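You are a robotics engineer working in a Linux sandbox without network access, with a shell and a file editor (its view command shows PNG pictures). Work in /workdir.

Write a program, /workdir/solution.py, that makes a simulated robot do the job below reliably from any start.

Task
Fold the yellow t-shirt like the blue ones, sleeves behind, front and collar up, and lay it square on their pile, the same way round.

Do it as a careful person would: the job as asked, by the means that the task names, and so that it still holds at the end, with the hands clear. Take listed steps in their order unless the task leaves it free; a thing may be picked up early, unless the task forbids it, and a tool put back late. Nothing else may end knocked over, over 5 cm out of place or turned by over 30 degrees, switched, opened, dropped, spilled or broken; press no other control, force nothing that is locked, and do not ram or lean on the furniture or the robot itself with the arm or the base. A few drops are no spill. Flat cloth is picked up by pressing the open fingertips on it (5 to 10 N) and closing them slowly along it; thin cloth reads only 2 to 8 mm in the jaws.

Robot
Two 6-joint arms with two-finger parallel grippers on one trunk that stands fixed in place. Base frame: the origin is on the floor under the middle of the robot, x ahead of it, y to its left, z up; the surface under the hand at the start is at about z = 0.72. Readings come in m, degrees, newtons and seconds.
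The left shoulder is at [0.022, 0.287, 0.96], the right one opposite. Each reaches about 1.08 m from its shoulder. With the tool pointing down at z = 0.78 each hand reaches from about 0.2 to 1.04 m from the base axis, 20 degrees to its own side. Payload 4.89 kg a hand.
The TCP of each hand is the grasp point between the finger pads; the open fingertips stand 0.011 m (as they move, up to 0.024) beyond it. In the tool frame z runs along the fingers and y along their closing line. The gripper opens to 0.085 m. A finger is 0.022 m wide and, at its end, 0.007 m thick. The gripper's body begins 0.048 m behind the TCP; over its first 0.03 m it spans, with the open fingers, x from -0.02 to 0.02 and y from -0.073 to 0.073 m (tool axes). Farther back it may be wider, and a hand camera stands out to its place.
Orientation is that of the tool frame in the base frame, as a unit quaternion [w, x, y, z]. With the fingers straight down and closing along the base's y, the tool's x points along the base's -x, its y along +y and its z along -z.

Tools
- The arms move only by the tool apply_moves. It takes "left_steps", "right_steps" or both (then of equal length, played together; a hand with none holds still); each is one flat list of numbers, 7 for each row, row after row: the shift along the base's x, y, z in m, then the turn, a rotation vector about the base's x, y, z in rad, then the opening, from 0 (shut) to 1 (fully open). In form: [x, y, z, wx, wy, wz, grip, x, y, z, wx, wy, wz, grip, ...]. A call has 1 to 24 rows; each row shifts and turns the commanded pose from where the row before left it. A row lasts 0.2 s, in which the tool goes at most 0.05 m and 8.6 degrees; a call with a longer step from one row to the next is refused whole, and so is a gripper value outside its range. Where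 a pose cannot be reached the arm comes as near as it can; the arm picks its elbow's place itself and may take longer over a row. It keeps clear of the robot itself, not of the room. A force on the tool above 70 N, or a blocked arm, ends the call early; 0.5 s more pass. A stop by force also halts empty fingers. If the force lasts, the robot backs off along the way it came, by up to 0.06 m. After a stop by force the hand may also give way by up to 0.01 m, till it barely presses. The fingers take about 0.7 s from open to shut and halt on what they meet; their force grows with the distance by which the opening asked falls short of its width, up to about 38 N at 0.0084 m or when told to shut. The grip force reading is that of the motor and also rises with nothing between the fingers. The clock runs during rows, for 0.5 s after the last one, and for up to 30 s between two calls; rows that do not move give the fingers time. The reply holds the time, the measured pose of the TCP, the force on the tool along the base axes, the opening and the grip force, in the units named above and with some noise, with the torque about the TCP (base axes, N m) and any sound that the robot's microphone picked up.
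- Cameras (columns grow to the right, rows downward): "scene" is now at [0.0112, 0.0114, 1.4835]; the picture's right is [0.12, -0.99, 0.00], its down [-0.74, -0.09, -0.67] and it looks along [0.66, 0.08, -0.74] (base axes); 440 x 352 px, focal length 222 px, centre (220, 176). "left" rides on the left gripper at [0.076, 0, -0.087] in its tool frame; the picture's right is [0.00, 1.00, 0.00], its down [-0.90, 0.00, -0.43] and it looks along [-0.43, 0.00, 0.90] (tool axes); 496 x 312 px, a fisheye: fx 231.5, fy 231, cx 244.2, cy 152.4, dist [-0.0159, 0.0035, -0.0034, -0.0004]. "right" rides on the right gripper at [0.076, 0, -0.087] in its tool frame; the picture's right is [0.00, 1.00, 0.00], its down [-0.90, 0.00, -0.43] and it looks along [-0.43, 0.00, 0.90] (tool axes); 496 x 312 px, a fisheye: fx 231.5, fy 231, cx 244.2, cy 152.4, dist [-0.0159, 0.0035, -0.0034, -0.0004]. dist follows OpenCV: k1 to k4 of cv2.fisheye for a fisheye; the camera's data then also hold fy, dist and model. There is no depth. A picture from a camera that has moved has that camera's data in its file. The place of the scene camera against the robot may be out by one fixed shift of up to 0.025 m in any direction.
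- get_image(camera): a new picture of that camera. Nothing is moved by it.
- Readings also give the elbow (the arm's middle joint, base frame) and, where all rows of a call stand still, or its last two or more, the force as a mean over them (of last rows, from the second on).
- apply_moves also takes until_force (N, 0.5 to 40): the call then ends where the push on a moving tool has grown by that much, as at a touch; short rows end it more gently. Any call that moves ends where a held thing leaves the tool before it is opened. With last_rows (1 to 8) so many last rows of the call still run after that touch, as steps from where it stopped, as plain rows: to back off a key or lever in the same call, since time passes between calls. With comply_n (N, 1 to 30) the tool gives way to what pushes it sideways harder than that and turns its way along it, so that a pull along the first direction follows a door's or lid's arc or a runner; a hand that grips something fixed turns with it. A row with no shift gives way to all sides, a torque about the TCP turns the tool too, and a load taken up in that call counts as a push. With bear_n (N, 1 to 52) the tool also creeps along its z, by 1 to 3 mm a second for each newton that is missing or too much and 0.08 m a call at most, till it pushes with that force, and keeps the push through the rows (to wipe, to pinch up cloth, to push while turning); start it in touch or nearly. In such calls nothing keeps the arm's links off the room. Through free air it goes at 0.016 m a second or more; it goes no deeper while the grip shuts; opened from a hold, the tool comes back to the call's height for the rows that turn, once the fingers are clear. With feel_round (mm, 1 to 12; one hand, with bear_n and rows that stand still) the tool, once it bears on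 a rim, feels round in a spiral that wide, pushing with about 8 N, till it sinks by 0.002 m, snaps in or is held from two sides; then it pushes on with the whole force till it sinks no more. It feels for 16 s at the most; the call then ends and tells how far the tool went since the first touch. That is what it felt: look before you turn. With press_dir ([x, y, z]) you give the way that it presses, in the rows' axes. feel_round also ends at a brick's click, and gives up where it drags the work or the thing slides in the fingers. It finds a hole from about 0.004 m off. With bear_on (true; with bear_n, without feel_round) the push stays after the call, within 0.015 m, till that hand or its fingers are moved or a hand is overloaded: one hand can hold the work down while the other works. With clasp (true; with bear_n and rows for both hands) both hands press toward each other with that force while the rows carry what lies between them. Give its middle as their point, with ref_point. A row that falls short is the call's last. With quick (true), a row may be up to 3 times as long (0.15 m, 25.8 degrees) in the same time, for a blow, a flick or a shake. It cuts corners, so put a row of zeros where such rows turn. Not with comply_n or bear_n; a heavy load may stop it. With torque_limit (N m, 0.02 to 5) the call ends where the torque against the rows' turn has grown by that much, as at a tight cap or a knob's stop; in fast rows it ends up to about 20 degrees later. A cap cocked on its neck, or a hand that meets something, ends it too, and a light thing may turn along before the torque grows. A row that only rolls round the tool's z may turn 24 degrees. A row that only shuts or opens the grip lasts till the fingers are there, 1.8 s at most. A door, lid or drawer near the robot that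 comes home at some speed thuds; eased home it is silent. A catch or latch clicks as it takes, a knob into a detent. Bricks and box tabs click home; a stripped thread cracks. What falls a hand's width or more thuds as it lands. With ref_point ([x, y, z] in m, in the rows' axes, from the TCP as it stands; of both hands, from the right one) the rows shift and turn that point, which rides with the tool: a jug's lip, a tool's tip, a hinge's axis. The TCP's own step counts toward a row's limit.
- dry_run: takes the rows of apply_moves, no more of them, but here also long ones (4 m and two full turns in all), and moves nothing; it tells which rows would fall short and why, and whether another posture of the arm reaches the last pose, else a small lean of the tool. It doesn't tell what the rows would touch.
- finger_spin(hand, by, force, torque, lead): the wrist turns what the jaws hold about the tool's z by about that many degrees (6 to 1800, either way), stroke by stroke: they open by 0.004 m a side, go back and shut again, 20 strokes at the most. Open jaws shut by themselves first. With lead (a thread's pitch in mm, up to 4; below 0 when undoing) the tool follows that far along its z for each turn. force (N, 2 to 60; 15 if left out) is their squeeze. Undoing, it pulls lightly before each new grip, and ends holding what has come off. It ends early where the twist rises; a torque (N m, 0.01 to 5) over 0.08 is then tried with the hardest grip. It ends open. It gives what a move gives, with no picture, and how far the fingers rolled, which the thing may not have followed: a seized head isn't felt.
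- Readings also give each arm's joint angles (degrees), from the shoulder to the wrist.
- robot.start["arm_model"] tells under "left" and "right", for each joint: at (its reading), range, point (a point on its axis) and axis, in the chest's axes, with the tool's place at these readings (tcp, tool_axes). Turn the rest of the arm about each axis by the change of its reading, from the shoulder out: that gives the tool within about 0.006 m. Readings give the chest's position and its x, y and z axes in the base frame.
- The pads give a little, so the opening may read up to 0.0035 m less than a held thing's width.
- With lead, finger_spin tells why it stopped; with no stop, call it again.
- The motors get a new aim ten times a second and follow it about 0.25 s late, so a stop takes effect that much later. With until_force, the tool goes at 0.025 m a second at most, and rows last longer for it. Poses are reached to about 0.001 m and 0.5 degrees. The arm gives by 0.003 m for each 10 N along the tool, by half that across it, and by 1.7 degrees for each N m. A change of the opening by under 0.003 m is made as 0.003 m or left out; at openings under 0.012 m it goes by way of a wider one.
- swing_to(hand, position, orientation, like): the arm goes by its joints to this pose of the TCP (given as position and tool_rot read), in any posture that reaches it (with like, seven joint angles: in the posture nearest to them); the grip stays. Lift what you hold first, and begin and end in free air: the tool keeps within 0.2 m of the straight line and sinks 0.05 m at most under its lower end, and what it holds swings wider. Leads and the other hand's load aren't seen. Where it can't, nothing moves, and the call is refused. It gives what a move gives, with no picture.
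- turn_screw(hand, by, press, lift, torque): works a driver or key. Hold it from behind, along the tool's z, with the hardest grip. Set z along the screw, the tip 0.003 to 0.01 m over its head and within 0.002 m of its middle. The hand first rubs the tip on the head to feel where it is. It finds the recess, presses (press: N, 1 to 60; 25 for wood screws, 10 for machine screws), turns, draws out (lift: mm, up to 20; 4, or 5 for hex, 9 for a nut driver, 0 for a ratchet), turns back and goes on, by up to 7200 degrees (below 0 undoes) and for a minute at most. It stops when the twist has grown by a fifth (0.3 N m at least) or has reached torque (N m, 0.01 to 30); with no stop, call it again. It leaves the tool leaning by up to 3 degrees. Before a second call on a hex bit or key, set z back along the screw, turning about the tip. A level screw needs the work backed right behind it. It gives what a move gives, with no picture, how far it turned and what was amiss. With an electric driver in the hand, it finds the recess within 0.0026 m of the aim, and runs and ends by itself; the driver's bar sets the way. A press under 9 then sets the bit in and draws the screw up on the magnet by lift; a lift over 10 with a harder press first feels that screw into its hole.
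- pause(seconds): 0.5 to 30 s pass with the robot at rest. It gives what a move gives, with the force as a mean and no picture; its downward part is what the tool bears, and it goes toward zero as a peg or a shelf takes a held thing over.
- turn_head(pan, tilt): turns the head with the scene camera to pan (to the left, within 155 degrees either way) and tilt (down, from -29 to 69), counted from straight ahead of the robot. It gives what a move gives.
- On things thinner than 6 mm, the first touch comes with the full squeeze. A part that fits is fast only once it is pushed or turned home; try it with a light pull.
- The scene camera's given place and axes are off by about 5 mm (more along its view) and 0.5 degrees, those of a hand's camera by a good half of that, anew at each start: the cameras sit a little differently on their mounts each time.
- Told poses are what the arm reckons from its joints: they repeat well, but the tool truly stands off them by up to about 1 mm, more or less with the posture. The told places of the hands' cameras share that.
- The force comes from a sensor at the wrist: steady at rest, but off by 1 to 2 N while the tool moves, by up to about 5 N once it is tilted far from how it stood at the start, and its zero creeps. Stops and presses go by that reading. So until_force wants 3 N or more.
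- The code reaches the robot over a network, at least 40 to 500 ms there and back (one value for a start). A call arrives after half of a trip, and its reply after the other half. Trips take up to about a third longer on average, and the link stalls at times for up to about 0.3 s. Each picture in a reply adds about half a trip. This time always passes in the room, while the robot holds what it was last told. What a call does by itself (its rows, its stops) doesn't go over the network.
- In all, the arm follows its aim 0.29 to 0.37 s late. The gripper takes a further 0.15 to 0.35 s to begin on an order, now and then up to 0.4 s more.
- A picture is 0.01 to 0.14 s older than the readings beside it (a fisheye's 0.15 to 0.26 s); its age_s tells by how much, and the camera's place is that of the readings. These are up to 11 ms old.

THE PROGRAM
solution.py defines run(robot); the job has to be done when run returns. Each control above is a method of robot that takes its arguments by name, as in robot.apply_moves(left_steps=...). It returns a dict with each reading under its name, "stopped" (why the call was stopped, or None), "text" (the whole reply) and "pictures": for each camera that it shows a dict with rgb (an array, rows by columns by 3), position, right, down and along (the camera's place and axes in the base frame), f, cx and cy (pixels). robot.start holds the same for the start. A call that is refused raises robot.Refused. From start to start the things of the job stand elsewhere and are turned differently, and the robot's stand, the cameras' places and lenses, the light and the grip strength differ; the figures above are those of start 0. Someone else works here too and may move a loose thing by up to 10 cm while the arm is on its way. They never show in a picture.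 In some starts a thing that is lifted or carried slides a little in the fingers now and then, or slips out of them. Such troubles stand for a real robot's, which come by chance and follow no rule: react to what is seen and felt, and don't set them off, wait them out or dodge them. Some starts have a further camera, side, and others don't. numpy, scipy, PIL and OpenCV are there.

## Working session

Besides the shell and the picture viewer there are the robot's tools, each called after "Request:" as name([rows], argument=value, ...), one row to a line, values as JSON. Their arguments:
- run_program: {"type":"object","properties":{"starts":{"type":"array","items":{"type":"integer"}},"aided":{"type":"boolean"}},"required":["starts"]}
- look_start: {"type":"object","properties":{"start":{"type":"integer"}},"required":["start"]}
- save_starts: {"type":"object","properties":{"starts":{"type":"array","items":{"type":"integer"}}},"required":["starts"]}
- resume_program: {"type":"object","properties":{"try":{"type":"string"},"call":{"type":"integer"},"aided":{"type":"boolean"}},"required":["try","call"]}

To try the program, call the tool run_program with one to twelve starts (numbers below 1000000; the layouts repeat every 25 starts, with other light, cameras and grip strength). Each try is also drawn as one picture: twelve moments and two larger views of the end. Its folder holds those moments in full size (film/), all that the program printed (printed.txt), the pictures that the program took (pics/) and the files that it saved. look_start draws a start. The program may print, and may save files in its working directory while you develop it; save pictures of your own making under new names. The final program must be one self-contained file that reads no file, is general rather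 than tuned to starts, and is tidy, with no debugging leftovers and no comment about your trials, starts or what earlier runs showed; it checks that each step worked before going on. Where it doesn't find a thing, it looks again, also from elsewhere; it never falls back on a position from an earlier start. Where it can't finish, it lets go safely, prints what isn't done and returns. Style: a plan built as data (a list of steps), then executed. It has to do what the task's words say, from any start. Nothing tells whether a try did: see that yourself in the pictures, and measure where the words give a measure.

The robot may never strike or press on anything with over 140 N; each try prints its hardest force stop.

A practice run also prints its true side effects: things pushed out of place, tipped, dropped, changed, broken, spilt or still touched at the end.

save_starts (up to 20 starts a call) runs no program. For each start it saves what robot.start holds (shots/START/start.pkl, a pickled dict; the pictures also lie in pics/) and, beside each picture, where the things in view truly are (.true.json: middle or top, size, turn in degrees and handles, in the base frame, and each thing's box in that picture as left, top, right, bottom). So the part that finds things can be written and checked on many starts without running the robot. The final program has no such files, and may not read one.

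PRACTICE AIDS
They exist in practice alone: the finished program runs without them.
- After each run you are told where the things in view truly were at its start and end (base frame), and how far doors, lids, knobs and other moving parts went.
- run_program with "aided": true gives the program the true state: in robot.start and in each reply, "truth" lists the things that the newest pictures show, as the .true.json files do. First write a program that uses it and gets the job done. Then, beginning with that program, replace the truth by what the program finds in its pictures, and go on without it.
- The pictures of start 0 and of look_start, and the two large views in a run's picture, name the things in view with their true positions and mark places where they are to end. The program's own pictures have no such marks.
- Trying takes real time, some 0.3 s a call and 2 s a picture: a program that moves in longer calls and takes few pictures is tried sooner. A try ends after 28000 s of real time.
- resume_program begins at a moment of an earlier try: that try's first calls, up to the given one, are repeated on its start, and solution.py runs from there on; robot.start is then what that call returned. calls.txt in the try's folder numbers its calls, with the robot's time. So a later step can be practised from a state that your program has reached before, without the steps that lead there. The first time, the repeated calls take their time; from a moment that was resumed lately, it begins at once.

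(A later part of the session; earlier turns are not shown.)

```bash
cd /workdir && cat src/b_room.py src/c_sheet.py
```

```text
# ---------------------------------------------------------------- finding the table

@dataclass
class Table:
    """A rectangle: `inward` points away from the robot; the limits are along it and along its left."""
    inward: np.ndarray
    near: float
    far: float
    right: float
    left: float

    def margin(self, xy):
        """How far points lie inside the table's edge."""
        a, b = dot(xy, self.inward), dot(xy, left_of(self.inward))
        return np.minimum(np.minimum(a - self.near, self.far - a), np.minimum(b - self.right, self.left - b))


def extra_blue(rgb, valid):
    """Blueness over that of the grey surroundings, which takes out the camera's colour cast."""
    blue = blueness(rgb)
    return (blue - np.median(blue[valid])) * valid if valid.any() else np.zeros_like(blue)


def find_yellow(views):
    """Where the largest yellow thing lies, roughly; None if there is none."""
    grid = Grid(np.array([0.55, 0.0]), 1.1, 0.008)
    votes, seen = np.zeros((2, grid.size, grid.size))
    for view in views:
        rgb, valid = view.flattened(grid, 0.02)
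        votes += valid & (yellowness(rgb) > 0.4)
        seen += valid
    blob = largest_blob(opened((votes >= 0.6 * np.maximum(seen, 1)) & (norm(grid.xy) < 1.25), 3))
    return grid.xy[blob].mean(0) if blob.sum() * grid.cell ** 2 > 0.004 else None


def find_table(views, inside):
    """The table's edges are the straight lines round a point on it that all views put in the same place."""
    grid = Grid(inside, 1.2, 0.005)
    slopes = []
    for view in views:
        rgb, valid = view.flattened(grid, 0.0)
        things = opened((yellowness(rgb) > 0.4) | (extra_blue(rgb, valid & (norm(grid.xy - inside) < 0.4)) > 0.12), 3)
        things |= valid & (blueness(rgb) > np.median(blueness(rgb)[valid]) + 0.2) if valid.any() else False
        valid = ndimage.binary_erosion(valid, iterations=4) & ~ndimage.binary_dilation(things, iterations=8)
        shade = np.log(cv2.GaussianBlur(rgb, (0, 0), 1.2) + 10)
        shade = shade + 3 * (shade - shade.mean(-1, keepdims=True))
        gradient = np.stack([cv2.Sobel(shade, cv2.CV_32F, 1, 0), cv2.Sobel(shade, cv2.CV_32F, 0, 1)], -1)
        gradient = gradient @ grid.axes.astype(np.float32)
        gradient /= np.sqrt((gradient ** 2).sum((2, 3), keepdims=True)) + 0.25
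        slopes.append((gradient[..., 0] * valid[..., None], gradient[..., 1] * valid[..., None], valid.astype(np.float32)))

    def evidence(normal, offsets, spread):
        xy = inside + offsets[:, None, None] * normal + spread[:, None] * left_of(normal)
        u, v = np.moveaxis(grid.pixel(xy).astype(np.float32), -1, 0)
        total, weight = np.zeros(len(offsets)), np.full(len(offsets), 0.3 * len(spread))
        for layers in slopes:
            gx, gy, valid = (cv2.remap(layer, u, v, cv2.INTER_LINEAR) for layer in layers)
            count = valid.sum(1)
            total += np.sqrt(count * norm((gx * normal[0] + gy * normal[1]).sum(1)))
            weight += count
        return (total / weight) ** 2

    def first_line(normal, spread):
        offsets = np.arange(0.2, 1.1, 0.005)
        strength = evidence(normal, offsets, spread)
        peaks = (strength == ndimage.maximum_filter1d(strength, 7)) & (strength > max(0.1, 0.55 * strength.max()))
        return offsets[peaks.argmax()] if peaks.any() else None

    offsets, spread = np.arange(0.05, 0.45, 0.005), np.arange(-0.6, 0.6, 0.01)
    angles = bearing(inside) + np.radians(np.arange(-50, 50, 0.7))
    strength = np.array([evidence(-heading(angle), offsets, spread) for angle in angles])
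    i, j = np.unravel_index(strength.argmax(), strength.shape)
    if strength[i, j] < 0.1:
        return None
    inward, near = heading(angles[i]), offsets[j]
    depth = np.arange(0.02 - near, 0.6 - near, 0.01)
    far = first_line(inward, spread)
    left, right = first_line(left_of(inward), -depth), first_line(-left_of(inward), depth)
    a, b = inside @ inward, inside @ left_of(inward)
    return Table(inward, a - near, a + (far or 0.6 - near), b - (right or 0.55), b + (left or 0.55))


# ---------------------------------------------------------------- finding the pile

def find_blue(views, table):
    """Where the largest blue thing on the table lies, roughly; None if there is none."""
    grid = Grid(np.array([0.55, 0.0]), 1.2, 0.008)
    on_table = table.margin(grid.xy) > 0.02
    votes, seen = np.zeros((2, grid.size, grid.size))
    for view in views:
        rgb, valid = view.flattened(grid, 0.03)
        votes += extra_blue(rgb, valid & on_table) > 0.15
        seen += valid
    blob = largest_blob(opened(votes >= 0.6 * np.maximum(seen, 1), 5))
    return grid.xy[blob].mean(0) if blob.sum() * grid.cell ** 2 > 0.008 else None


def fit_box(grid, mask, ahead):
    """The rectangle along the straight parts of a blob's four edges, facing about `ahead`."""
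    points = grid.xy[mask]
    angle = np.radians(cv2.minAreaRect((points * 1000).astype(np.float32))[2])
    frame = Frame(points.mean(0), heading(bearing(ahead) + wrap(angle - bearing(ahead), np.pi / 2)))
    stations, steps = np.linspace(-0.065, 0.065, 14), np.arange(0, 0.3, 0.001)

    def edge(way):
        probes = frame.origin + stations[:, None, None] * left_of(way) + steps[:, None] * way
        return grid.sample(mask, probes).sum(1) * 0.001

    def slant(reach):
        return np.median((reach[7:] - reach[:7]) / (stations[7] - stations[0]))

    def edges():
        return [edge(heading(bearing(frame.ahead) + quarter * np.pi / 2)) for quarter in range(4)]

    frame.ahead = heading(bearing(frame.ahead) - np.mean([slant(reach) for reach in edges()]))
    top, left, bottom, right = (np.median(reach) for reach in edges())
    return Box(frame.place((left - right) / 2, (bottom - top) / 2), frame.ahead, left + right, top + bottom)


def pile_height(views, centre):
    """The height at which two views of the pile's top agree best."""
    grid = Grid(centre, 0.17, 0.002)

    def agreement(height):
        (a, seen_a), (b, seen_b) = (view.flattened(grid, height) for view in views)
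        a, b = (blurred(np.log(over(rgb[..., 0], 0) + 10), 1) for rgb in (a, b))
        both = ndimage.binary_erosion(seen_a & seen_b, iterations=8)
        a, b = (np.tanh(30 * (shade - blurred(shade, 3)))[both] for shade in (a, b))
        return a @ b / np.sqrt((a @ a) * (b @ b) + 1e-9)

    return max(np.arange(0.015, 0.1, 0.003), key=agreement)


def measure_pile(view, centre, height, table):
    """The top shirt of the pile, whose collar is its end with the most dark lines; None unless it is all in view."""
    grid = Grid(centre, 0.26, 0.002)
    (rgb, valid), (foot, _) = view.flattened(grid, height), view.flattened(grid, 0.3 * height)
    bare = valid & (table.margin(grid.xy) > 0.02) & (norm(grid.xy - centre) > 0.16) & (yellowness(rgb) < 0.3)
    if bare.sum() < 500:
        return None
    blue, low_blue = (blurred(blueness(colours * 150 / np.median(rgb[bare], 0)), 1) for colours in (rgb, foot))
    level = max(0.5 * np.percentile(blue[norm(grid.xy - centre) < 0.1], 75), 0.08)
    mask = ndimage.binary_fill_holes(largest_blob(opened((blue > level) & (low_blue > level) & valid, 5)))
    if mask.sum() * grid.cell ** 2 < 0.02 or not valid[ndimage.binary_dilation(mask, iterations=2)].all():
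        return None
    box = fit_box(grid, mask, table.inward)
    box = box if box.length > box.width else fit_box(grid, mask, left_of(box.ahead))
    x, y = np.meshgrid(np.linspace(-0.05, 0.05, 30), np.linspace(0.03, 0.085, 20))
    lines = np.abs(dark_lines(rgb, mask))
    ends = [grid.sample(lines, box.place(x, sign * y)).mean() for sign in (-1, 1)]
    return replace(box, ahead=box.ahead * np.sign(ends[0] - ends[1]), height=height)


# ---------------------------------------------------------------- the shirt as seen from above

class Sheet:
    """A map of the yellow shirt, put together from several views."""

    def __init__(self, views, centre, table, height=0.004):
        self.grid = grid = Grid(np.asarray(centre, float), 0.44, 0.002)
        margin = table.margin(grid.xy)
        self.rgb, self.lines, total = 0, 0, np.zeros(margin.shape)
        for view in views:
            rgb, valid = view.flattened(grid, height)
            yellow = yellowness(rgb)
            bare = valid & (margin > 0.02) & (yellow < 0.3)
            if bare.sum() > 500:
                fade = np.minimum(cv2.distanceTransform(valid.astype(np.uint8), cv2.DIST_L2, 3) / 8, 1)
                weight = fade ** 4 * (view.sharpness(grid.xy) / 400) ** 10
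                rgb *= 150 / np.median(rgb[bare][::7], 0)
                self.rgb += weight[..., None] * rgb
                self.lines += weight * dark_lines(rgb, ndimage.binary_erosion(valid & (yellowness(rgb) > 0.4)))
                total += weight
        if not total.any():
            raise Setback("the table is not in sight")
        self.rgb, self.lines = self.rgb / (total[..., None] + 1e-30), self.lines / (total + 1e-30)
        yellow = (blurred(yellowness(self.rgb), 0.8) > 0.42) & (margin > -0.04)
        self.mask = ndimage.binary_fill_holes(largest_blob(opened(yellow, 3)))
        self.points = grid.xy[self.mask]
        self.area = len(self.points) * grid.cell ** 2
        if self.area < 0.004:
            raise Setback("the yellow shirt is not in sight")
        self.centre = self.points.mean(0)
        contour = max(cv2.findContours(self.mask.astype(np.uint8), cv2.RETR_EXTERNAL, cv2.CHAIN_APPROX_NONE)[0], key=len)
        self.outline = grid.place(contour[:, 0].astype(float))
        unknown = ndimage.binary_dilation(total == 0, iterations=3, border_value=1)
        self.hidden = self.outline[grid.sample(unknown, self.outline) > 0]

    def inward(self, tip):
        """The direction from a point of the outline into the cloth."""
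        return unit(self.points[norm(self.points - tip) < 0.04].mean(0) - tip)

    def cover(self, xy):
        """The share of these points that lie on the shirt."""
        return self.grid.sample(self.mask, xy).mean()

    def extent(self, start, way, breadth=0.006):
        """How far the shirt reaches from a point along a direction."""
        offsets = self.points - start
        return np.max((offsets @ way)[np.abs(offsets @ left_of(way)) < breadth], initial=0.0)

    def creases(self, xy):
        """The share of these points that lie on a crease."""
        return (self.grid.sample(np.abs(self.lines), xy) > 0.014).mean()


# ---------------------------------------------------------------- recognising parts of the shirt

LENGTH, HALF_WIDTH, SHOULDER = 0.43, 0.159, (0.125, 0.041)
SLEEVE = np.array([(0.137, 0.045), (0.248, 0.108), (0.203, 0.188), (0.162, 0.176)])
NECK, HEM = np.array([0.0, 0.03]), np.array([0.0, LENGTH])


class Stroke:
    """A line of the shirt's pattern: a "seam", an "edge" with the cloth on its right, or a "rim", which is either."""

    def __init__(self, kind, weight, corners, side=1):
        corners = (np.array(corners) * [side, 1])[::side]
        run = np.concatenate([[0], np.cumsum(norm(np.diff(corners, axis=0)))])
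        stations = np.linspace(0, run[-1], min(int(run[-1] / 0.009), 16) + 2)
        points = np.stack([np.interp(stations, run, values) for values in corners.T], -1)
        self.kind, self.weight = kind, weight
        self.points, self.normals = (points[1:] + points[:-1]) / 2, unit(np.diff(points, axis=0)) @ [[0, -1], [1, 0]]


def both_sides(name, kind, weight, corners):
    return {(name, side): Stroke(kind, weight, corners, side) for side in (1, -1)}


def across(kind, weight, corners):
    return Stroke(kind, weight, [(-x, y) for x, y in corners[:0:-1]] + corners)


COLLAR = {"collar": across("rim", 0.15, [(0, 0.012), (0.025, 0.009), (0.046, 0.001)]),
          "back neck": across("seam", 0.2, [(0, 0.025), (0.025, 0.021), (0.042, 0.013)]),
          "front neck": across("seam", 0.2, [(0, 0.074), (0.02, 0.07), (0.037, 0.058), (0.05, 0.038), (0.057, 0.016)])}
YOKE = {**COLLAR,
        **both_sides("shoulder", "rim", 0.175, [(0.056, 0.006), (0.137, 0.045)]),
        **both_sides("armhole", "seam", 0.15, [(0.134, 0.052), (0.128, 0.08), (0.130, 0.11), (0.14, 0.145)])}
NECKLINE = {**COLLAR, **both_sides("shoulder", "rim", 0.125, [(0.054, 0.004), (0.08, 0.017)])}
TAIL = {"hem": across("edge", 0.25, [(0, LENGTH), (-0.15, LENGTH)]),
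        "stitch": across("seam", 0.3, [(0, LENGTH - 0.015), (0.15, LENGTH - 0.015)]),
        **both_sides("flank", "edge", 0.225, [(HALF_WIDTH, LENGTH - 0.15), (HALF_WIDTH, LENGTH - 0.01)])}


@dataclass
class Match(Frame):
    """Where a pattern fits, how well, and how well each of its strokes does."""
    score: float
    strokes: dict


class Tracer:
    """Finds patterns among the edges and seams of a sheet."""
    TURNS, PAD = 24, 112

    def __init__(self, sheet):
        rows, columns = np.nonzero(sheet.mask)
        window = np.s_[max(rows.min() - 8, 0):rows.max() + 8, max(columns.min() - 8, 0):columns.max() + 8]
        self.grid, self.corner = sheet.grid, np.array([window[1].start, window[0].start]) - self.PAD
        soft, lines = blurred(sheet.mask[window], 2.0), sheet.lines[window].astype(np.complex64)
        slope = (cv2.Sobel(soft, cv2.CV_32F, 0, 1) + 1j * cv2.Sobel(soft, cv2.CV_32F, 1, 0)) / 1.55
        strength = np.abs(lines) + 1e-9
        edges, seams = [], []
        for turn in np.exp(-2j * np.pi * np.arange(self.TURNS) / self.TURNS).astype(np.complex64):
            edges.append(np.abs(slope) * over((slope * turn).real / (np.abs(slope) + 1e-9), 0) ** 8)
            along = (lines * turn * turn).real / strength
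            seams.append(1.6 * blurred(np.minimum(strength / 0.011, 1) * along * along * along, 1.2))
        self.maps = {kind: np.pad(np.minimum(layers, 1), ((0, 0), (self.PAD,) * 2, (self.PAD,) * 2))
                     for kind, layers in (("edge", edges), ("seam", seams), ("rim", np.maximum(edges, seams)))}

    def layout(self, stroke, pivot, angle):
        """The layer of the maps and the offset in cells for each point of a stroke, turned about a pivot."""
        frame = Frame(np.zeros(2), heading(angle))
        layers = np.round(bearing(frame.place(*stroke.normals.T)) / (2 * np.pi) * self.TURNS).astype(int) % self.TURNS
        return layers, frame.place(*(stroke.points - pivot).T) @ self.grid.axes.T / self.grid.cell

    def find(self, pattern, pivot, ahead=None, slack=0.35):
        """The best fit of a pattern, whose strokes may each give a little; with `ahead`, only of about that bearing."""
        angles = np.radians(np.arange(0, 360, 5)) if ahead is None else bearing(ahead) + np.arange(-slack, slack, 0.06)
        coarse = {kind: np.ascontiguousarray(maps[:, ::2, ::2]) for kind, maps in self.maps.items()}
        pad = self.PAD // 2
        height, width = np.array(coarse["edge"].shape[1:]) - 2 * pad
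        fits = []
        for angle in angles:
            scores = {}
            for name, stroke in pattern.items():
                layers, offsets = self.layout(stroke, pivot, angle)
                total = np.zeros((height, width), np.float32)
                for layer, (u, v) in zip(layers, np.round(offsets / 2).astype(int) + pad):
                    total += coarse[stroke.kind][layer, v:v + height, u:u + width]
                scores[name] = total / len(layers)
            rigid = sum(stroke.weight * scores[name] for name, stroke in pattern.items())
            scores = {name: cv2.dilate(score, None) for name, score in scores.items()}
            supple = sum(stroke.weight * scores[name] for name, stroke in pattern.items())
            v, u = np.unravel_index((supple + 0.5 * rigid).argmax(), rigid.shape)
            fits.append((supple[v, u] + 0.5 * rigid[v, u], supple[v, u], angle, np.array([u, v]),
                         {name: score[v, u] for name, score in scores.items()}))
        _, score, angle, cell, strokes = max(fits, key=lambda fit: fit[0])
        spot = Frame(self.grid.place(2.0 * (cell + pad) + self.corner), heading(angle))
        return Match(spot.place(*-pivot), spot.ahead, score, strokes)
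```

```bash
cd /workdir && cat src/d_skills.py
```

```text
# ---------------------------------------------------------------- handling cloth

@dataclass
class Grip:
    """A pinch at an edge: one finger stands `bite` inside it, the other comes in from `outside` of it.

    The fingers lean inward by `rake`; the cloth is up to `top` high; the hand is going to turn by `turn`."""
    edge: np.ndarray
    inward: np.ndarray
    bite: float = 0.03
    rake: float = 0.07
    top: float = 0.015
    outside: float = 0.012
    turn: float = 0.0
    force: float = 4.5

    @property
    def spot(self):
        return self.edge + self.bite * self.inward


def pinch_effort(hand, edge, inward):
    """Far out the fingers must lean, which is bad where they then point out of the cloth."""
    return effort(hand, edge) + 5 * over(lean_needed(hand, edge), 0) * over(-dot(outward(hand, edge), inward), 0)


def pair_up(grips):
    """Give one of two grips to each hand."""
    options = [dict(zip(HANDS, order)) for order in (grips, grips[::-1])]
    return min(options, key=lambda option: pair_effort({hand: grip.edge for hand, grip in option.items()}))


def touching(xy, height, yaw, tilt, opening):
    """The pose whose lowest fingertip edge is at this height, with the fingertips round `xy`."""
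    along, aside = abs(tilt @ left_of(heading(yaw))), abs(tilt @ heading(yaw))
    lift = opening / 2 * np.sin(along) + 0.011 * np.sin(aside)
    return Pose(at(xy, height + lift) + tips_short(opening) * finger_axis(tilt), yaw, tilt, opening)


class Pinch:
    """The poses by which a hand takes a grip, closing as nearly across the edge as its reach allows."""

    def __init__(self, hand, grip, splay):
        turn, extra, aside = (values.ravel() for values in np.meshgrid(
            np.radians(np.arange(-90, 91, 10)), np.arange(0, 0.45, 0.05), np.linspace(-0.72, 0.72, 49)))
        closing = heading(bearing(grip.inward) + turn)
        tilts = (grip.rake * np.cos(turn) + extra)[:, None] * closing + aside[:, None] * left_of(closing)
        short = sum(strain(hand, at(xy, 0.01), tilts) for xy in (grip.edge, grip.spot))
        crowding = over(norm(splay), tilts @ unit(splay))
        best = (turn ** 2 + 3 * extra ** 2 + aside ** 2 + 1000 * short + 30 * crowding).argmin()
        if short[best] > 0.005:
            raise Setback(f"the cloth is out of the {hand} hand's reach")
        squareness = np.cos(turn[best])
        self.tilt, self.width = tilts[best], max(grip.bite + grip.outside * squareness, 0.024)
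        self.yaw = easy_yaw(hand, grip.edge, closing[best], grip.turn)
        depth = (grip.bite - grip.outside) / 2 * squareness ** 2 + 0.55 * grip.bite * (1 - squareness ** 2)
        self.start = grip.edge + depth * grip.inward
        self.travel = self.width / 2 * squareness * closing[best]

    def pose(self, height, share_open=1.0):
        return touching(self.start + (1 - share_open) * self.travel, height, self.yaw, self.tilt, share_open * self.width)


@dataclass
class Lay:
    """Cloth that hangs `hang` long is let down while the hands go `run` along `way`, their middle ending at `end`.

    `offsets` puts each holding hand to the left of that way."""
    end: np.ndarray
    way: np.ndarray
    run: float
    hang: float
    offsets: dict
    splay: float = 0.0
    cost: float = 0.0

    def spots(self, before_end=0.0):
        return {hand: self.end - before_end * self.way + offset * left_of(self.way) for hand, offset in self.offsets.items()}


class Cell:
    """The robot at its table: looking, pinching, folding over, laying down and sliding."""

    def __init__(self, robot):
        self.robot, self.arms = robot, Arms(robot)
        self.table = self.pile = self.sheet = None
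        self.pending = []

    # ---- moving about and looking

    def travel(self, goals, after=()):
        """Go through the air; hands that have just let go draw back first."""
        before, self.pending = self.pending, []
        self.arms.travel(goals, before, after)

    def shoot(self, *cameras):
        return [View(self.robot.get_image(camera=camera)["pictures"][camera], camera, self.arms.reading)
                for camera in cameras]

    @staticmethod
    def viewpoint(hand, target, height, aside):
        """A pose with the target in the free part of the hand's picture, `aside` to the hand's own side of it."""
        way = outward(hand, target)
        for lean in np.radians([-8, -3, -14, 2, -20, 7, 12, 17, 22, 27, 32, 38, 45]):
            pose = Pose(np.zeros(3), float(bearing(way)), lean * way, FULL_OPEN)
            eye = target - height * np.tan(lean + 0.26) * way + SIDE[hand] * aside * left_of(way)
            pose.position = at(eye, height) - pose.rotation().apply([0.076, 0, -0.087 - SHUT_TIPS])
            if radius(hand, pose.position) > 0.33 and strain(hand, pose.position, pose.tilt) == 0:
                return pose
        return None

    def look(self, target, hands, height, aside=0.0):
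        """Views of a place on the table from these hands; an empty hand that does not look gives way."""
        idle = {hand: resting_pose(hand, target) for hand in HANDS if self.is_free(hand)}
        for aside in np.arange(aside + 0.1 * (len(hands) - 1), 0.45, 0.03):
            looking = {hand: pose for hand in hands if (pose := self.viewpoint(hand, target, height, aside))}
            if gap_along({hand: [pose] for hand, pose in {**self.arms.pose, **idle, **looking}.items()}) > 0.04:
                break
        self.travel({**idle, **looking}, after=[{hand: {} for hand in idle}] * 2)
        return self.shoot(*looking)

    def is_free(self, hand):
        return self.arms.pose[hand].opening > 0 or any(hand in point for point in self.pending)

    def see(self, target, hands=HANDS, height=0.48, level=0.004):
        """Map the shirt, which is expected at the target, looking again at what is hidden of it."""
        views = self.look(target, hands, height)
        self.sheet = Sheet(views, target, self.table, level)
        for _ in range(2):
            if len(self.sheet.hidden) < 8 or not all(map(self.is_free, HANDS)):
                break
            spot = self.sheet.hidden[norm(self.sheet.hidden - self.sheet.centre).argmax()]
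            views += self.look(spot, [self.best_hand(spot)], height)
            self.sheet = Sheet(views, self.sheet.centre, self.table, level)
        return self.sheet

    def room(self, xy):
        """The distance to the table's edge or the pile."""
        return np.minimum(self.table.margin(xy), self.pile.distance(xy) - 0.025)

    @staticmethod
    def best_hand(*spots):
        return min(HANDS, key=lambda hand: sum(effort(hand, xy) + 0.5 * abs(radius(hand, xy) - 0.62) for xy in spots))

    # ---- pinching and letting go

    def pinch(self, grips, splay=0.0):
        """Press the open fingertips on the cloth and close them along it; a hand that misses tries once more."""
        spots = {hand: grips[hand].edge if hand in grips else self.arms.pose[hand].position[:2] for hand in HANDS}
        if len(grips) == 2 or not all(map(self.is_free, HANDS)):
            splay = max(splay, splay_needed(spots, 0.03))
            if splay == 1:
                raise Setback("the arms are in each other's way")
        for _ in range(2):
            self.squeeze({hand: Pinch(hand, grip, splay * unit(spots[OTHER[hand]] - spots[hand]))
                          for hand, grip in grips.items()}, grips)
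            grips = {hand: replace(grip, bite=grip.bite + 0.018, outside=0.015, force=6.0)
                     for hand, grip in grips.items() if not self.arms.holds(hand)}
            if not grips:
                return
            self.let_go(grips)
        raise Setback("the fingers caught no cloth")

    def squeeze(self, pinches, grips):
        arms = self.arms
        tops = {hand: grip.top + self.pile.height * (self.pile.distance(grip.spot) < 0.03) for hand, grip in grips.items()}
        goals = {OTHER[hand]: resting_pose(OTHER[hand], grip.edge) for hand, grip in grips.items()
                 if self.is_free(OTHER[hand])}
        goals.update({hand: pinch.pose(tops[hand] + 0.06) for hand, pinch in pinches.items()})
        self.travel(goals, after=[{}, {**{hand: vars(pinch.pose(tops[hand])) for hand, pinch in pinches.items()}, "step": 0.032}])
        levels = {}
        for hand, pinch in pinches.items():
            arms.move({hand: vars(pinch.pose(-0.005))}, step=0.02, until_force=grips[hand].force)
            levels[hand] = arms.position(hand)[2] - pinch.pose(0.0).position[2] - 0.00045 * grips[hand].force
        arms.move(*({hand: vars(pinch.pose(levels[hand], share)) for hand, pinch in pinches.items()}
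                    for share in (0.8, 0.6, 0.4, 0.3, 0.0)))
        if any(arms.reading[hand + "_opening"] > 0.016 for hand in pinches):
            arms.reading = self.robot.pause(seconds=0.5)

    def let_go(self, hands, ways=None, wipe=0.035):
        """Open these hands and draw them up, wiping the held edge flat along `ways`; done with the next travel."""
        def drawn(shift, lift):
            return {hand: dict(position=self.arms.pose[hand].position + [*(shift * ways[hand] if ways else (0, 0)), lift])
                    for hand in hands}
        self.pending = [{hand: dict(opening=0.03) for hand in hands}] * 2 + [
            {**drawn(wipe, 0.004), "step": 0.036}, {**drawn(wipe + 0.01, 0.075), "step": 0.04}]

    def check_hold(self, hands):
        if not all(map(self.arms.holds, hands)):
            raise Setback("the cloth slipped out of the fingers")

    def release_all(self):
        """Lower whatever is held to the table, let go of it and lift the hands."""
        arms = self.arms
        if not self.pending:
            high = {hand: dict(position=at(arms.pose[hand].position[:2], 0.08)) for hand in HANDS
                    if arms.holds(hand) and arms.pose[hand].position[2] > TABLE_Z + 0.09}
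            if high:
                arms.move(high)
            self.let_go([hand for hand in HANDS if arms.pose[hand].opening == 0 or arms.pose[hand].position[2] < TABLE_Z + 0.15])
        before, self.pending = self.pending, []
        if any(hand in before[0] for hand in HANDS):
            arms.move(*before)

    # ---- folding over

    def fold_over(self, targets, peak, height, wipe=0.035):
        """Carry the held edge on an arc to the targets and leave it there, `height` over the table."""
        begin = {hand: self.arms.pose[hand] for hand in targets}
        ways = {hand: unit(targets[hand] - begin[hand].position[:2]) for hand in targets}
        count = max(5, int(max(norm(targets[hand] - begin[hand].position[:2]) for hand in targets) / 0.03))

        def on_arc(hand, share):
            pose, way = begin[hand], ways[hand]
            xy = pose.position[:2] + (0.25 * (1 - np.cos(np.pi * share)) + 0.5 * share) * (targets[hand] - pose.position[:2])
            return dict(position=at(xy, max(peak, 0.02) * np.sin(np.pi * share) + height * share + 0.005 * (1 - share)),
                        tilt=pose.tilt - share * (pose.tilt @ way + 0.38) * way)

        self.arms.move(*({hand: on_arc(hand, (i + 1) / count) for hand in targets} for i in range(count)))
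        self.check_hold(targets)
        self.let_go(targets, ways, wipe)

    # ---- laying down what hangs from the hands

    def plan_lay(self, offsets, hang, breadth, wish, near):
        """The best lay for cloth that spreads `breadth` to each side; `wish` adds its own cost for ends and ways."""
        spots = Grid(np.array([0.6, 0.0]), 0.9, 0.025).xy
        usable = self.table.margin(spots) > 0.03
        for hand, offset in offsets.items():
            usable &= radius(hand, spots) < 1.04 + abs(offset)
        ways = heading(np.radians(np.arange(0, 360, 6)))
        ends, ways = np.repeat(spots[usable], len(ways), 0), np.tile(ways, (usable.sum(), 1))

        def hands_cost(lay, back, height):
            spots = lay.spots(back)
            return pair_effort(spots, height) if len(spots) == 2 else sum(effort(*item, height) for item in spots.items())

        cost = hands_cost(Lay(ends, ways, hang, hang, offsets), 0.0, 0.0)
        half = max(map(abs, offsets.values())) + 0.02
        for along in np.linspace(0, 1, 4):
            width = half + min(1.0, 1.5 * along) * (breadth - half)
            room = np.min([self.room(ends - along * hang * ways + side * width * left_of(ways))
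                           for side in np.linspace(-1, 1, 5)], 0)
            cost += 18 * over(0.02, room) + 0.75 * over(0.07, room)
        keep = cost < cost.min() + 2.5
        ends, ways = ends[keep], ways[keep]
        cost = cost[keep] + wish(ends, ways) + 0.3 * norm(ends - hang / 2 * ways - near)
        runs = hang * np.array([1.12, 1.0, 0.88])
        costs = np.array([cost + 8 * (runs[0] - run) + 0.3 * hands_cost(Lay(ends, ways, run, hang, offsets), run, hang + 0.04)
                          for run in runs])
        for index in np.argsort(costs, None)[:300]:
            i, j = np.unravel_index(index, costs.shape)
            lay = Lay(ends[j], ways[j], runs[i], hang, offsets, cost=costs[i, j])
            if len(offsets) == 2:
                lay.splay = max(splay_needed(lay.spots(back), height)
                                for back, height in ((-0.05, 0.05), (0.0, 0.02), (lay.run, hang + 0.04)))
            if lay.splay < 1:
                return lay
        raise Setback("there is no room to lay the shirt down")

    def turn_for(self, lay, spots):
        """How far hands that hold at these spots turn on their way to a lay."""
        if len(spots) == 2:
            before, after = (wrap(bearing(pair["left"] - pair["right"]) - np.pi / 2) for pair in (spots, lay.spots()))
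            return after - before
        hand, = spots
        liked = mid_yaw(hand, lay.spots(lay.run / 2)[hand])
        return liked + wrap(bearing(lay.way) + np.pi / 2 - liked, np.pi) - self.arms.pose[hand].yaw

    def hoist(self, lay):
        """Lift the held cloth clear of the table and carry it to where the lay begins."""
        begin = {hand: self.arms.pose[hand] for hand in lay.offsets}
        spots, goals = {hand: pose.position[:2] for hand, pose in begin.items()}, lay.spots(lay.run)
        middle, goal = (np.mean(list(points.values()), 0) for points in (spots, goals))
        turn, top = self.turn_for(lay, spots), lay.hang + 0.04
        splay = max(lay.splay, min(splay_needed(spots, 0.03), 0.36)) if len(spots) == 2 else 0.0

        def holding(centre, height, share):
            point = {}
            for hand, pose in begin.items():
                arm = spots[hand] - middle
                out = heading(bearing(arm) + share * turn)
                span = (1 - share) * norm(arm) + share * abs(lay.offsets[hand])
                point[hand] = dict(position=at(centre + span * out, height), yaw=pose.yaw + share * turn,
                                   tilt=-(splay + share * (lay.splay - splay)) * out)
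            return point

        rise = middle + 0.7 * (self.sheet.centre - middle)
        while norm(rise - goal) > 0.02 and any(effort(hand, rise + spots[hand] - middle, top) > 0.7 for hand in spots):
            rise = rise + 0.1 * (goal - rise)
        aside = {hand: vars(max((resting_pose(hand, xy) for xy in (rise, goal, lay.end)), key=lambda pose: SIDE[hand] * pose.yaw))
                 for hand in HANDS if hand not in begin}
        self.arms.move({**holding(rise, 0.85 * top, 0.0), **aside},
                       *(holding(rise + share * (goal - rise), top, share) for share in (0.25, 0.5, 0.75, 1.0)))

    def pull_taut(self, lay):
        """Draw the hands apart till the cloth between them pulls."""
        arms = self.arms
        away = {hand: np.sign(offset) * np.append(left_of(lay.way), 0) for hand, offset in lay.offsets.items()}
        arms.move({hand: dict(position=arms.position(hand) + 0.05 * away[hand]) for hand in HANDS}, step=0.005, until_force=3.5)
        half = norm(arms.position("left") - arms.position("right")) / 2 - 0.005
        return replace(lay, offsets={hand: np.sign(offset) * half for hand, offset in lay.offsets.items()})

    def shake(self):
        tops = {hand: self.arms.pose[hand].position for hand in HANDS}
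        self.arms.move(*({hand: dict(position=top + [0, 0, lift]) for hand, top in tops.items()}
                         for lift in (0.1, 0, 0.1, 0, 0)), step=0.13)

    def lay_down(self, lay, low=0.012):
        """Let the cloth down from its lower end on, with the fingers trailing."""
        def holding(back, height, trail):
            return {hand: dict(position=at(xy, height),
                               tilt=-trail * lay.way - lay.splay * np.sign(lay.offsets[hand]) * left_of(lay.way))
                    for hand, xy in lay.spots(back).items()}
        self.arms.move(holding(lay.run, min(lay.run, lay.hang), 0.0),
                       holding(over(lay.run, lay.hang) + 0.03, low + 0.025, 0.3),
                       {**holding(0.0, low, 0.35), "step": 0.025}, step=0.02 + 0.055 * lay.hang)

    # ---- sliding a folded shirt

    def slide(self, hand, spot, stops):
        """Press lightly on the shirt at a spot and take that spot through the stops, each a (place, turn)."""
        arms, width, (end, turn) = self.arms, 0.075, stops[-1]
        yaw = easy_yaw(hand, end, left_of(outward(hand, end)), -turn) - turn

        def resting(xy, height, turn):
            facing = heading(yaw + turn)
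            cosine = facing @ outward(hand, xy)
            lean = over(lean_needed(hand, xy, 0.01) * 1.1, 0) * np.sign(cosine) / max(abs(cosine), 0.8)
            return touching(xy, height, yaw + turn, lean * facing, width)

        self.travel({hand: resting(spot, 0.09, 0.0), OTHER[hand]: resting_pose(OTHER[hand], spot)},
                    after=[{}, {hand: vars(resting(spot, 0.026, 0.0)), "step": 0.033}])
        if not arms.move({hand: vars(resting(spot, -0.003, 0.0))}, step=0.02, until_force=3.0):
            raise Setback("the fingers did not find the folded shirt")
        level = arms.position(hand)[2] - resting(spot, 0.0, 0.0).position[2]
        waypoints = []
        for (a, first), (b, last) in zip([(spot, 0.0), *stops], stops):
            count = int(max(norm(b - a) / 0.028, abs(last - first) / 0.12)) + 1
            waypoints += [{hand: vars(resting(a + share * (b - a), level, first + share * (last - first)))}
                          for share in np.arange(1, count + 1) / count]
        arms.move(*waypoints)
        self.pending = [{hand: dict(position=arms.pose[hand].position + [0, 0, 0.075])}]
```

```bash
cd /workdir && cat src/e_plans.py
```

```text
# ---------------------------------------------------------------- judging the shirt

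def face_up(match):
    return match.strokes["front neck"] > 0.3


def side_reach(sheet, shirt, side, y):
    """How far the cloth reaches to one side of the shirt's middle line."""
    return sheet.extent(shirt.place(0, y), side * left_of(shirt.ahead))


def shoulders_free(sheet, yoke):
    """Whether both shoulder seams lie on the outline, with the sleeves joining on."""
    return yoke.score > 0.6 and sheet.area > 0.055 and all(
        yoke.strokes["shoulder", side] > 0.45 and norm(sheet.outline - yoke.place(side * SHOULDER[0], SHOULDER[1])).min() < 0.014
        for side in (1, -1))


def flat_shirt(sheet, yoke, tail):
    """The shirt's frame if its body lies spread out and smooth, else None."""
    top, hem = yoke.place(*NECK), tail.place(*HEM)
    ahead = unit(top - hem)
    shirt = Frame(top + NECK[1] * ahead, ahead)
    panel = shirt.place(*np.meshgrid(np.linspace(-0.1, 0.1, 40), np.linspace(0.04, 0.39, 70)))
    reach = np.array([[side_reach(sheet, shirt, side, y) for side in (1, -1)] for y in (0.13, 0.24, 0.32, 0.39)])
    spread = (yoke.score > 0.63 and yoke.strokes["collar"] > 0.6 and tail.score > 0.55
              and -0.016 < norm(shirt.origin - hem) - LENGTH < 0.025 and min(ahead @ yoke.ahead, ahead @ tail.ahead) > 0.985
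              and sheet.creases(panel) < 0.022 and reach.min() > HALF_WIDTH - 0.024 and reach[0].min() > HALF_WIDTH + 0.008)
    return shirt if spread else None


def shoulder_grips(yoke):
    return pair_up([Grip(yoke.place(side * SHOULDER[0], SHOULDER[1]), -yoke.ahead) for side in (1, -1)])


def end_grips(sheet, frame, middle, half, y, **style):
    """Two grips, `half` to each side of x = `middle`, on the cloth's end beyond `y`."""
    starts = [frame.place(middle + side * half, y) for side in (1, -1)]
    return pair_up([Grip(start - sheet.extent(start, -frame.ahead) * frame.ahead, frame.ahead, **style) for start in starts])


def hem_grips(sheet, tail):
    """Grips on the hem's corners: across the hem if it faces the robot, else from the sides."""
    if tail.ahead @ tail.place(*HEM) > 0:
        return end_grips(sheet, tail, 0.0, HALF_WIDTH - 0.026, LENGTH - 0.06)
    return pair_up([Grip(tail.place(side * HALF_WIDTH, LENGTH - 0.025), -side * left_of(tail.ahead)) for side in (1, -1)])


def can_take(grips):
    spots = {hand: grip.edge for hand, grip in grips.items()}
    return pair_effort(spots) < 1.6 and splay_needed(spots, 0.03) < 1


def faults(sheet, packet, pile):
    """What keeps a folded shirt from looking like those on the pile."""
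    collar = Tracer(sheet).find(NECKLINE, NECK, packet.ahead, slack=0.15)
    x, y = packet.local(collar.place(*NECK))
    top = packet.place(*np.meshgrid(np.linspace(-0.07, 0.07, 30), np.linspace(-0.02, 0.09, 24)))
    tests = {"its size is off": max(abs(packet.width - pile.width - 0.008), abs(packet.length - pile.length - 0.008)) > 0.023,
             "something sticks out": packet.distance(sheet.outline).max() > 0.015,
             "it is not square": sheet.area < 0.88 * packet.width * packet.length,
             "its top is creased": sheet.creases(top) > 0.08,
             "its collar does not show in the middle": not face_up(collar) or abs(x) > 0.02 or y > -0.06}
    return [fault for fault, found in tests.items() if found]


# ---------------------------------------------------------------- the way onto the pile

CORNER_BITE, TOW_LENGTH = 0.045, 0.16


def plan_approach(cell, packet, hand, side):
    """Where the folded shirt has to lie to be drawn onto the pile by this corner of its fold: frame and cost.

    Best is straight behind the pile's opposite corner; where that is out of reach it starts from further round."""
    goal = replace(packet, origin=cell.pile.origin, ahead=cell.pile.ahead)
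    diagonal = goal.fold_corner(side) - goal.origin
    swing, gap, veer = (values.ravel() for values in np.meshgrid(
        np.radians(np.arange(-100, 101, 5)), np.arange(0.05, 0.2, 0.015), np.radians(np.arange(-60, 61, 5))))
    tip = goal.origin - diagonal - gap[:, None] * heading(bearing(diagonal) + swing)
    course = heading(bearing(diagonal) + veer)
    start = replace(packet, origin=tip - norm(diagonal) * course, ahead=heading(bearing(goal.ahead) + veer))
    lean = over(lean_needed(hand, tip), 0)
    knuckle = tip + 0.02 * course - 0.2 * over(lean, 0.1)[:, None] * outward(hand, tip)
    cost = (2 * veer ** 2 + 40 * (gap * np.sin(swing)) ** 2 + 2 * gap + pinch_effort(hand, tip, -course) + 4 * lean ** 2
            + effort(hand, tip - 0.08 * course) + 40 * over(0.03, cell.pile.distance(knuckle)))
    for x in (-0.5, 0, 0.5):
        for y in (-0.5, 0, 0.5):
            cost += 30 * over(0.0, cell.room(start.place(x * packet.width, y * packet.length)))
    best = cost.argmin()
    return replace(start, origin=start.origin[best], ahead=start.ahead[best]), cost[best]


def plan_slide(cell, hand, packet, start):
    """The spot to press, the stops on its way and their cost: turn while clear of the pile, then go straight."""
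    inset = np.clip(radius(hand, start.origin) - 0.9, 0, 0.06)
    pressed = start.local(start.origin - inset * outward(hand, start.origin))
    spot, end = packet.place(*pressed), start.place(*pressed)
    via = Grid(packet.origin, 0.6, 0.03).xy.reshape(-1, 2)
    cost = norm(via - packet.origin) + norm(via - start.origin) + 0.5 * over(0.3, norm(via - packet.origin)) * 0.2
    for share in np.linspace(0.2, 1, 5):
        turning, going = packet.origin + share * (via - packet.origin), start.origin + share * (via - start.origin)
        cost += 20 * (over(0.165, cell.pile.distance(turning)) + over(0.1, cell.table.margin(turning))
                      + over(radius(hand, turning), 0.88) + over(0.38, np.minimum(radius(hand, turning), radius(hand, going))))
        for x, y in ((-1, -1), (-1, 0), (-1, 1), (0, -1), (0, 1), (1, -1), (1, 0), (1, 1)):
            rim = going + start.place(x * packet.width / 2, y * packet.length / 2) - start.origin
            cost += 20 * (over(0.015, cell.pile.distance(rim)) + over(-0.03, cell.table.margin(rim)))
    turn = wrap(bearing(start.ahead) - bearing(packet.ahead))
    return spot, [(via[cost.argmin()] + end - start.origin, turn), (end, turn)], cost.min()


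def plan_tow(hand, begin, first, end, last):
    """The path for a held corner after which the shirt, trailing like a cart, has turned from one bearing to another."""
    lead, tail, steer_in, steer_out = (values.reshape(-1, 1) for values in np.meshgrid(
        *[[0.04, 0.08, 0.13, 0.19]] * 2, np.radians(np.arange(-50, 51, 10)), np.radians(np.arange(-40, 41, 2.5))))
    s = np.linspace(0, 1, 30)[:, None]
    paths = ((1 - s) ** 3 * begin + 3 * s * (1 - s) ** 2 * (begin + lead[..., None] * heading(first + steer_in))
             + 3 * s ** 2 * (1 - s) * (end - tail[..., None] * heading(last + steer_out)) + s ** 3 * end)
    steps = np.diff(paths, axis=1)
    lengths, ways, courses = norm(steps), bearing(steps), np.full(paths.shape[:2], first)
    for i in range(len(s) - 1):
        courses[:, i + 1] = courses[:, i] + np.sin(ways[:, i] - courses[:, i]) * lengths[:, i] / TOW_LENGTH
    steering = wrap(ways - courses[:, :-1])
    best = (0.3 * lengths.sum(1) + ((steering ** 2 + 4 * steering ** 4) * lengths).sum(1)
            + 60 * wrap(courses[:, -1] - last) ** 2 + 20 * over(radius(hand, paths).max(1), 1.0)).argmin()
    run = np.concatenate([[0], np.cumsum(lengths[best])])
    stations = np.linspace(0, run[-1], int(run[-1] / 0.025) + 2)
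    path = np.stack([np.interp(stations, run, values) for values in paths[best].T], -1)
    return stations, path, np.interp(stations, run, courses[best])
```

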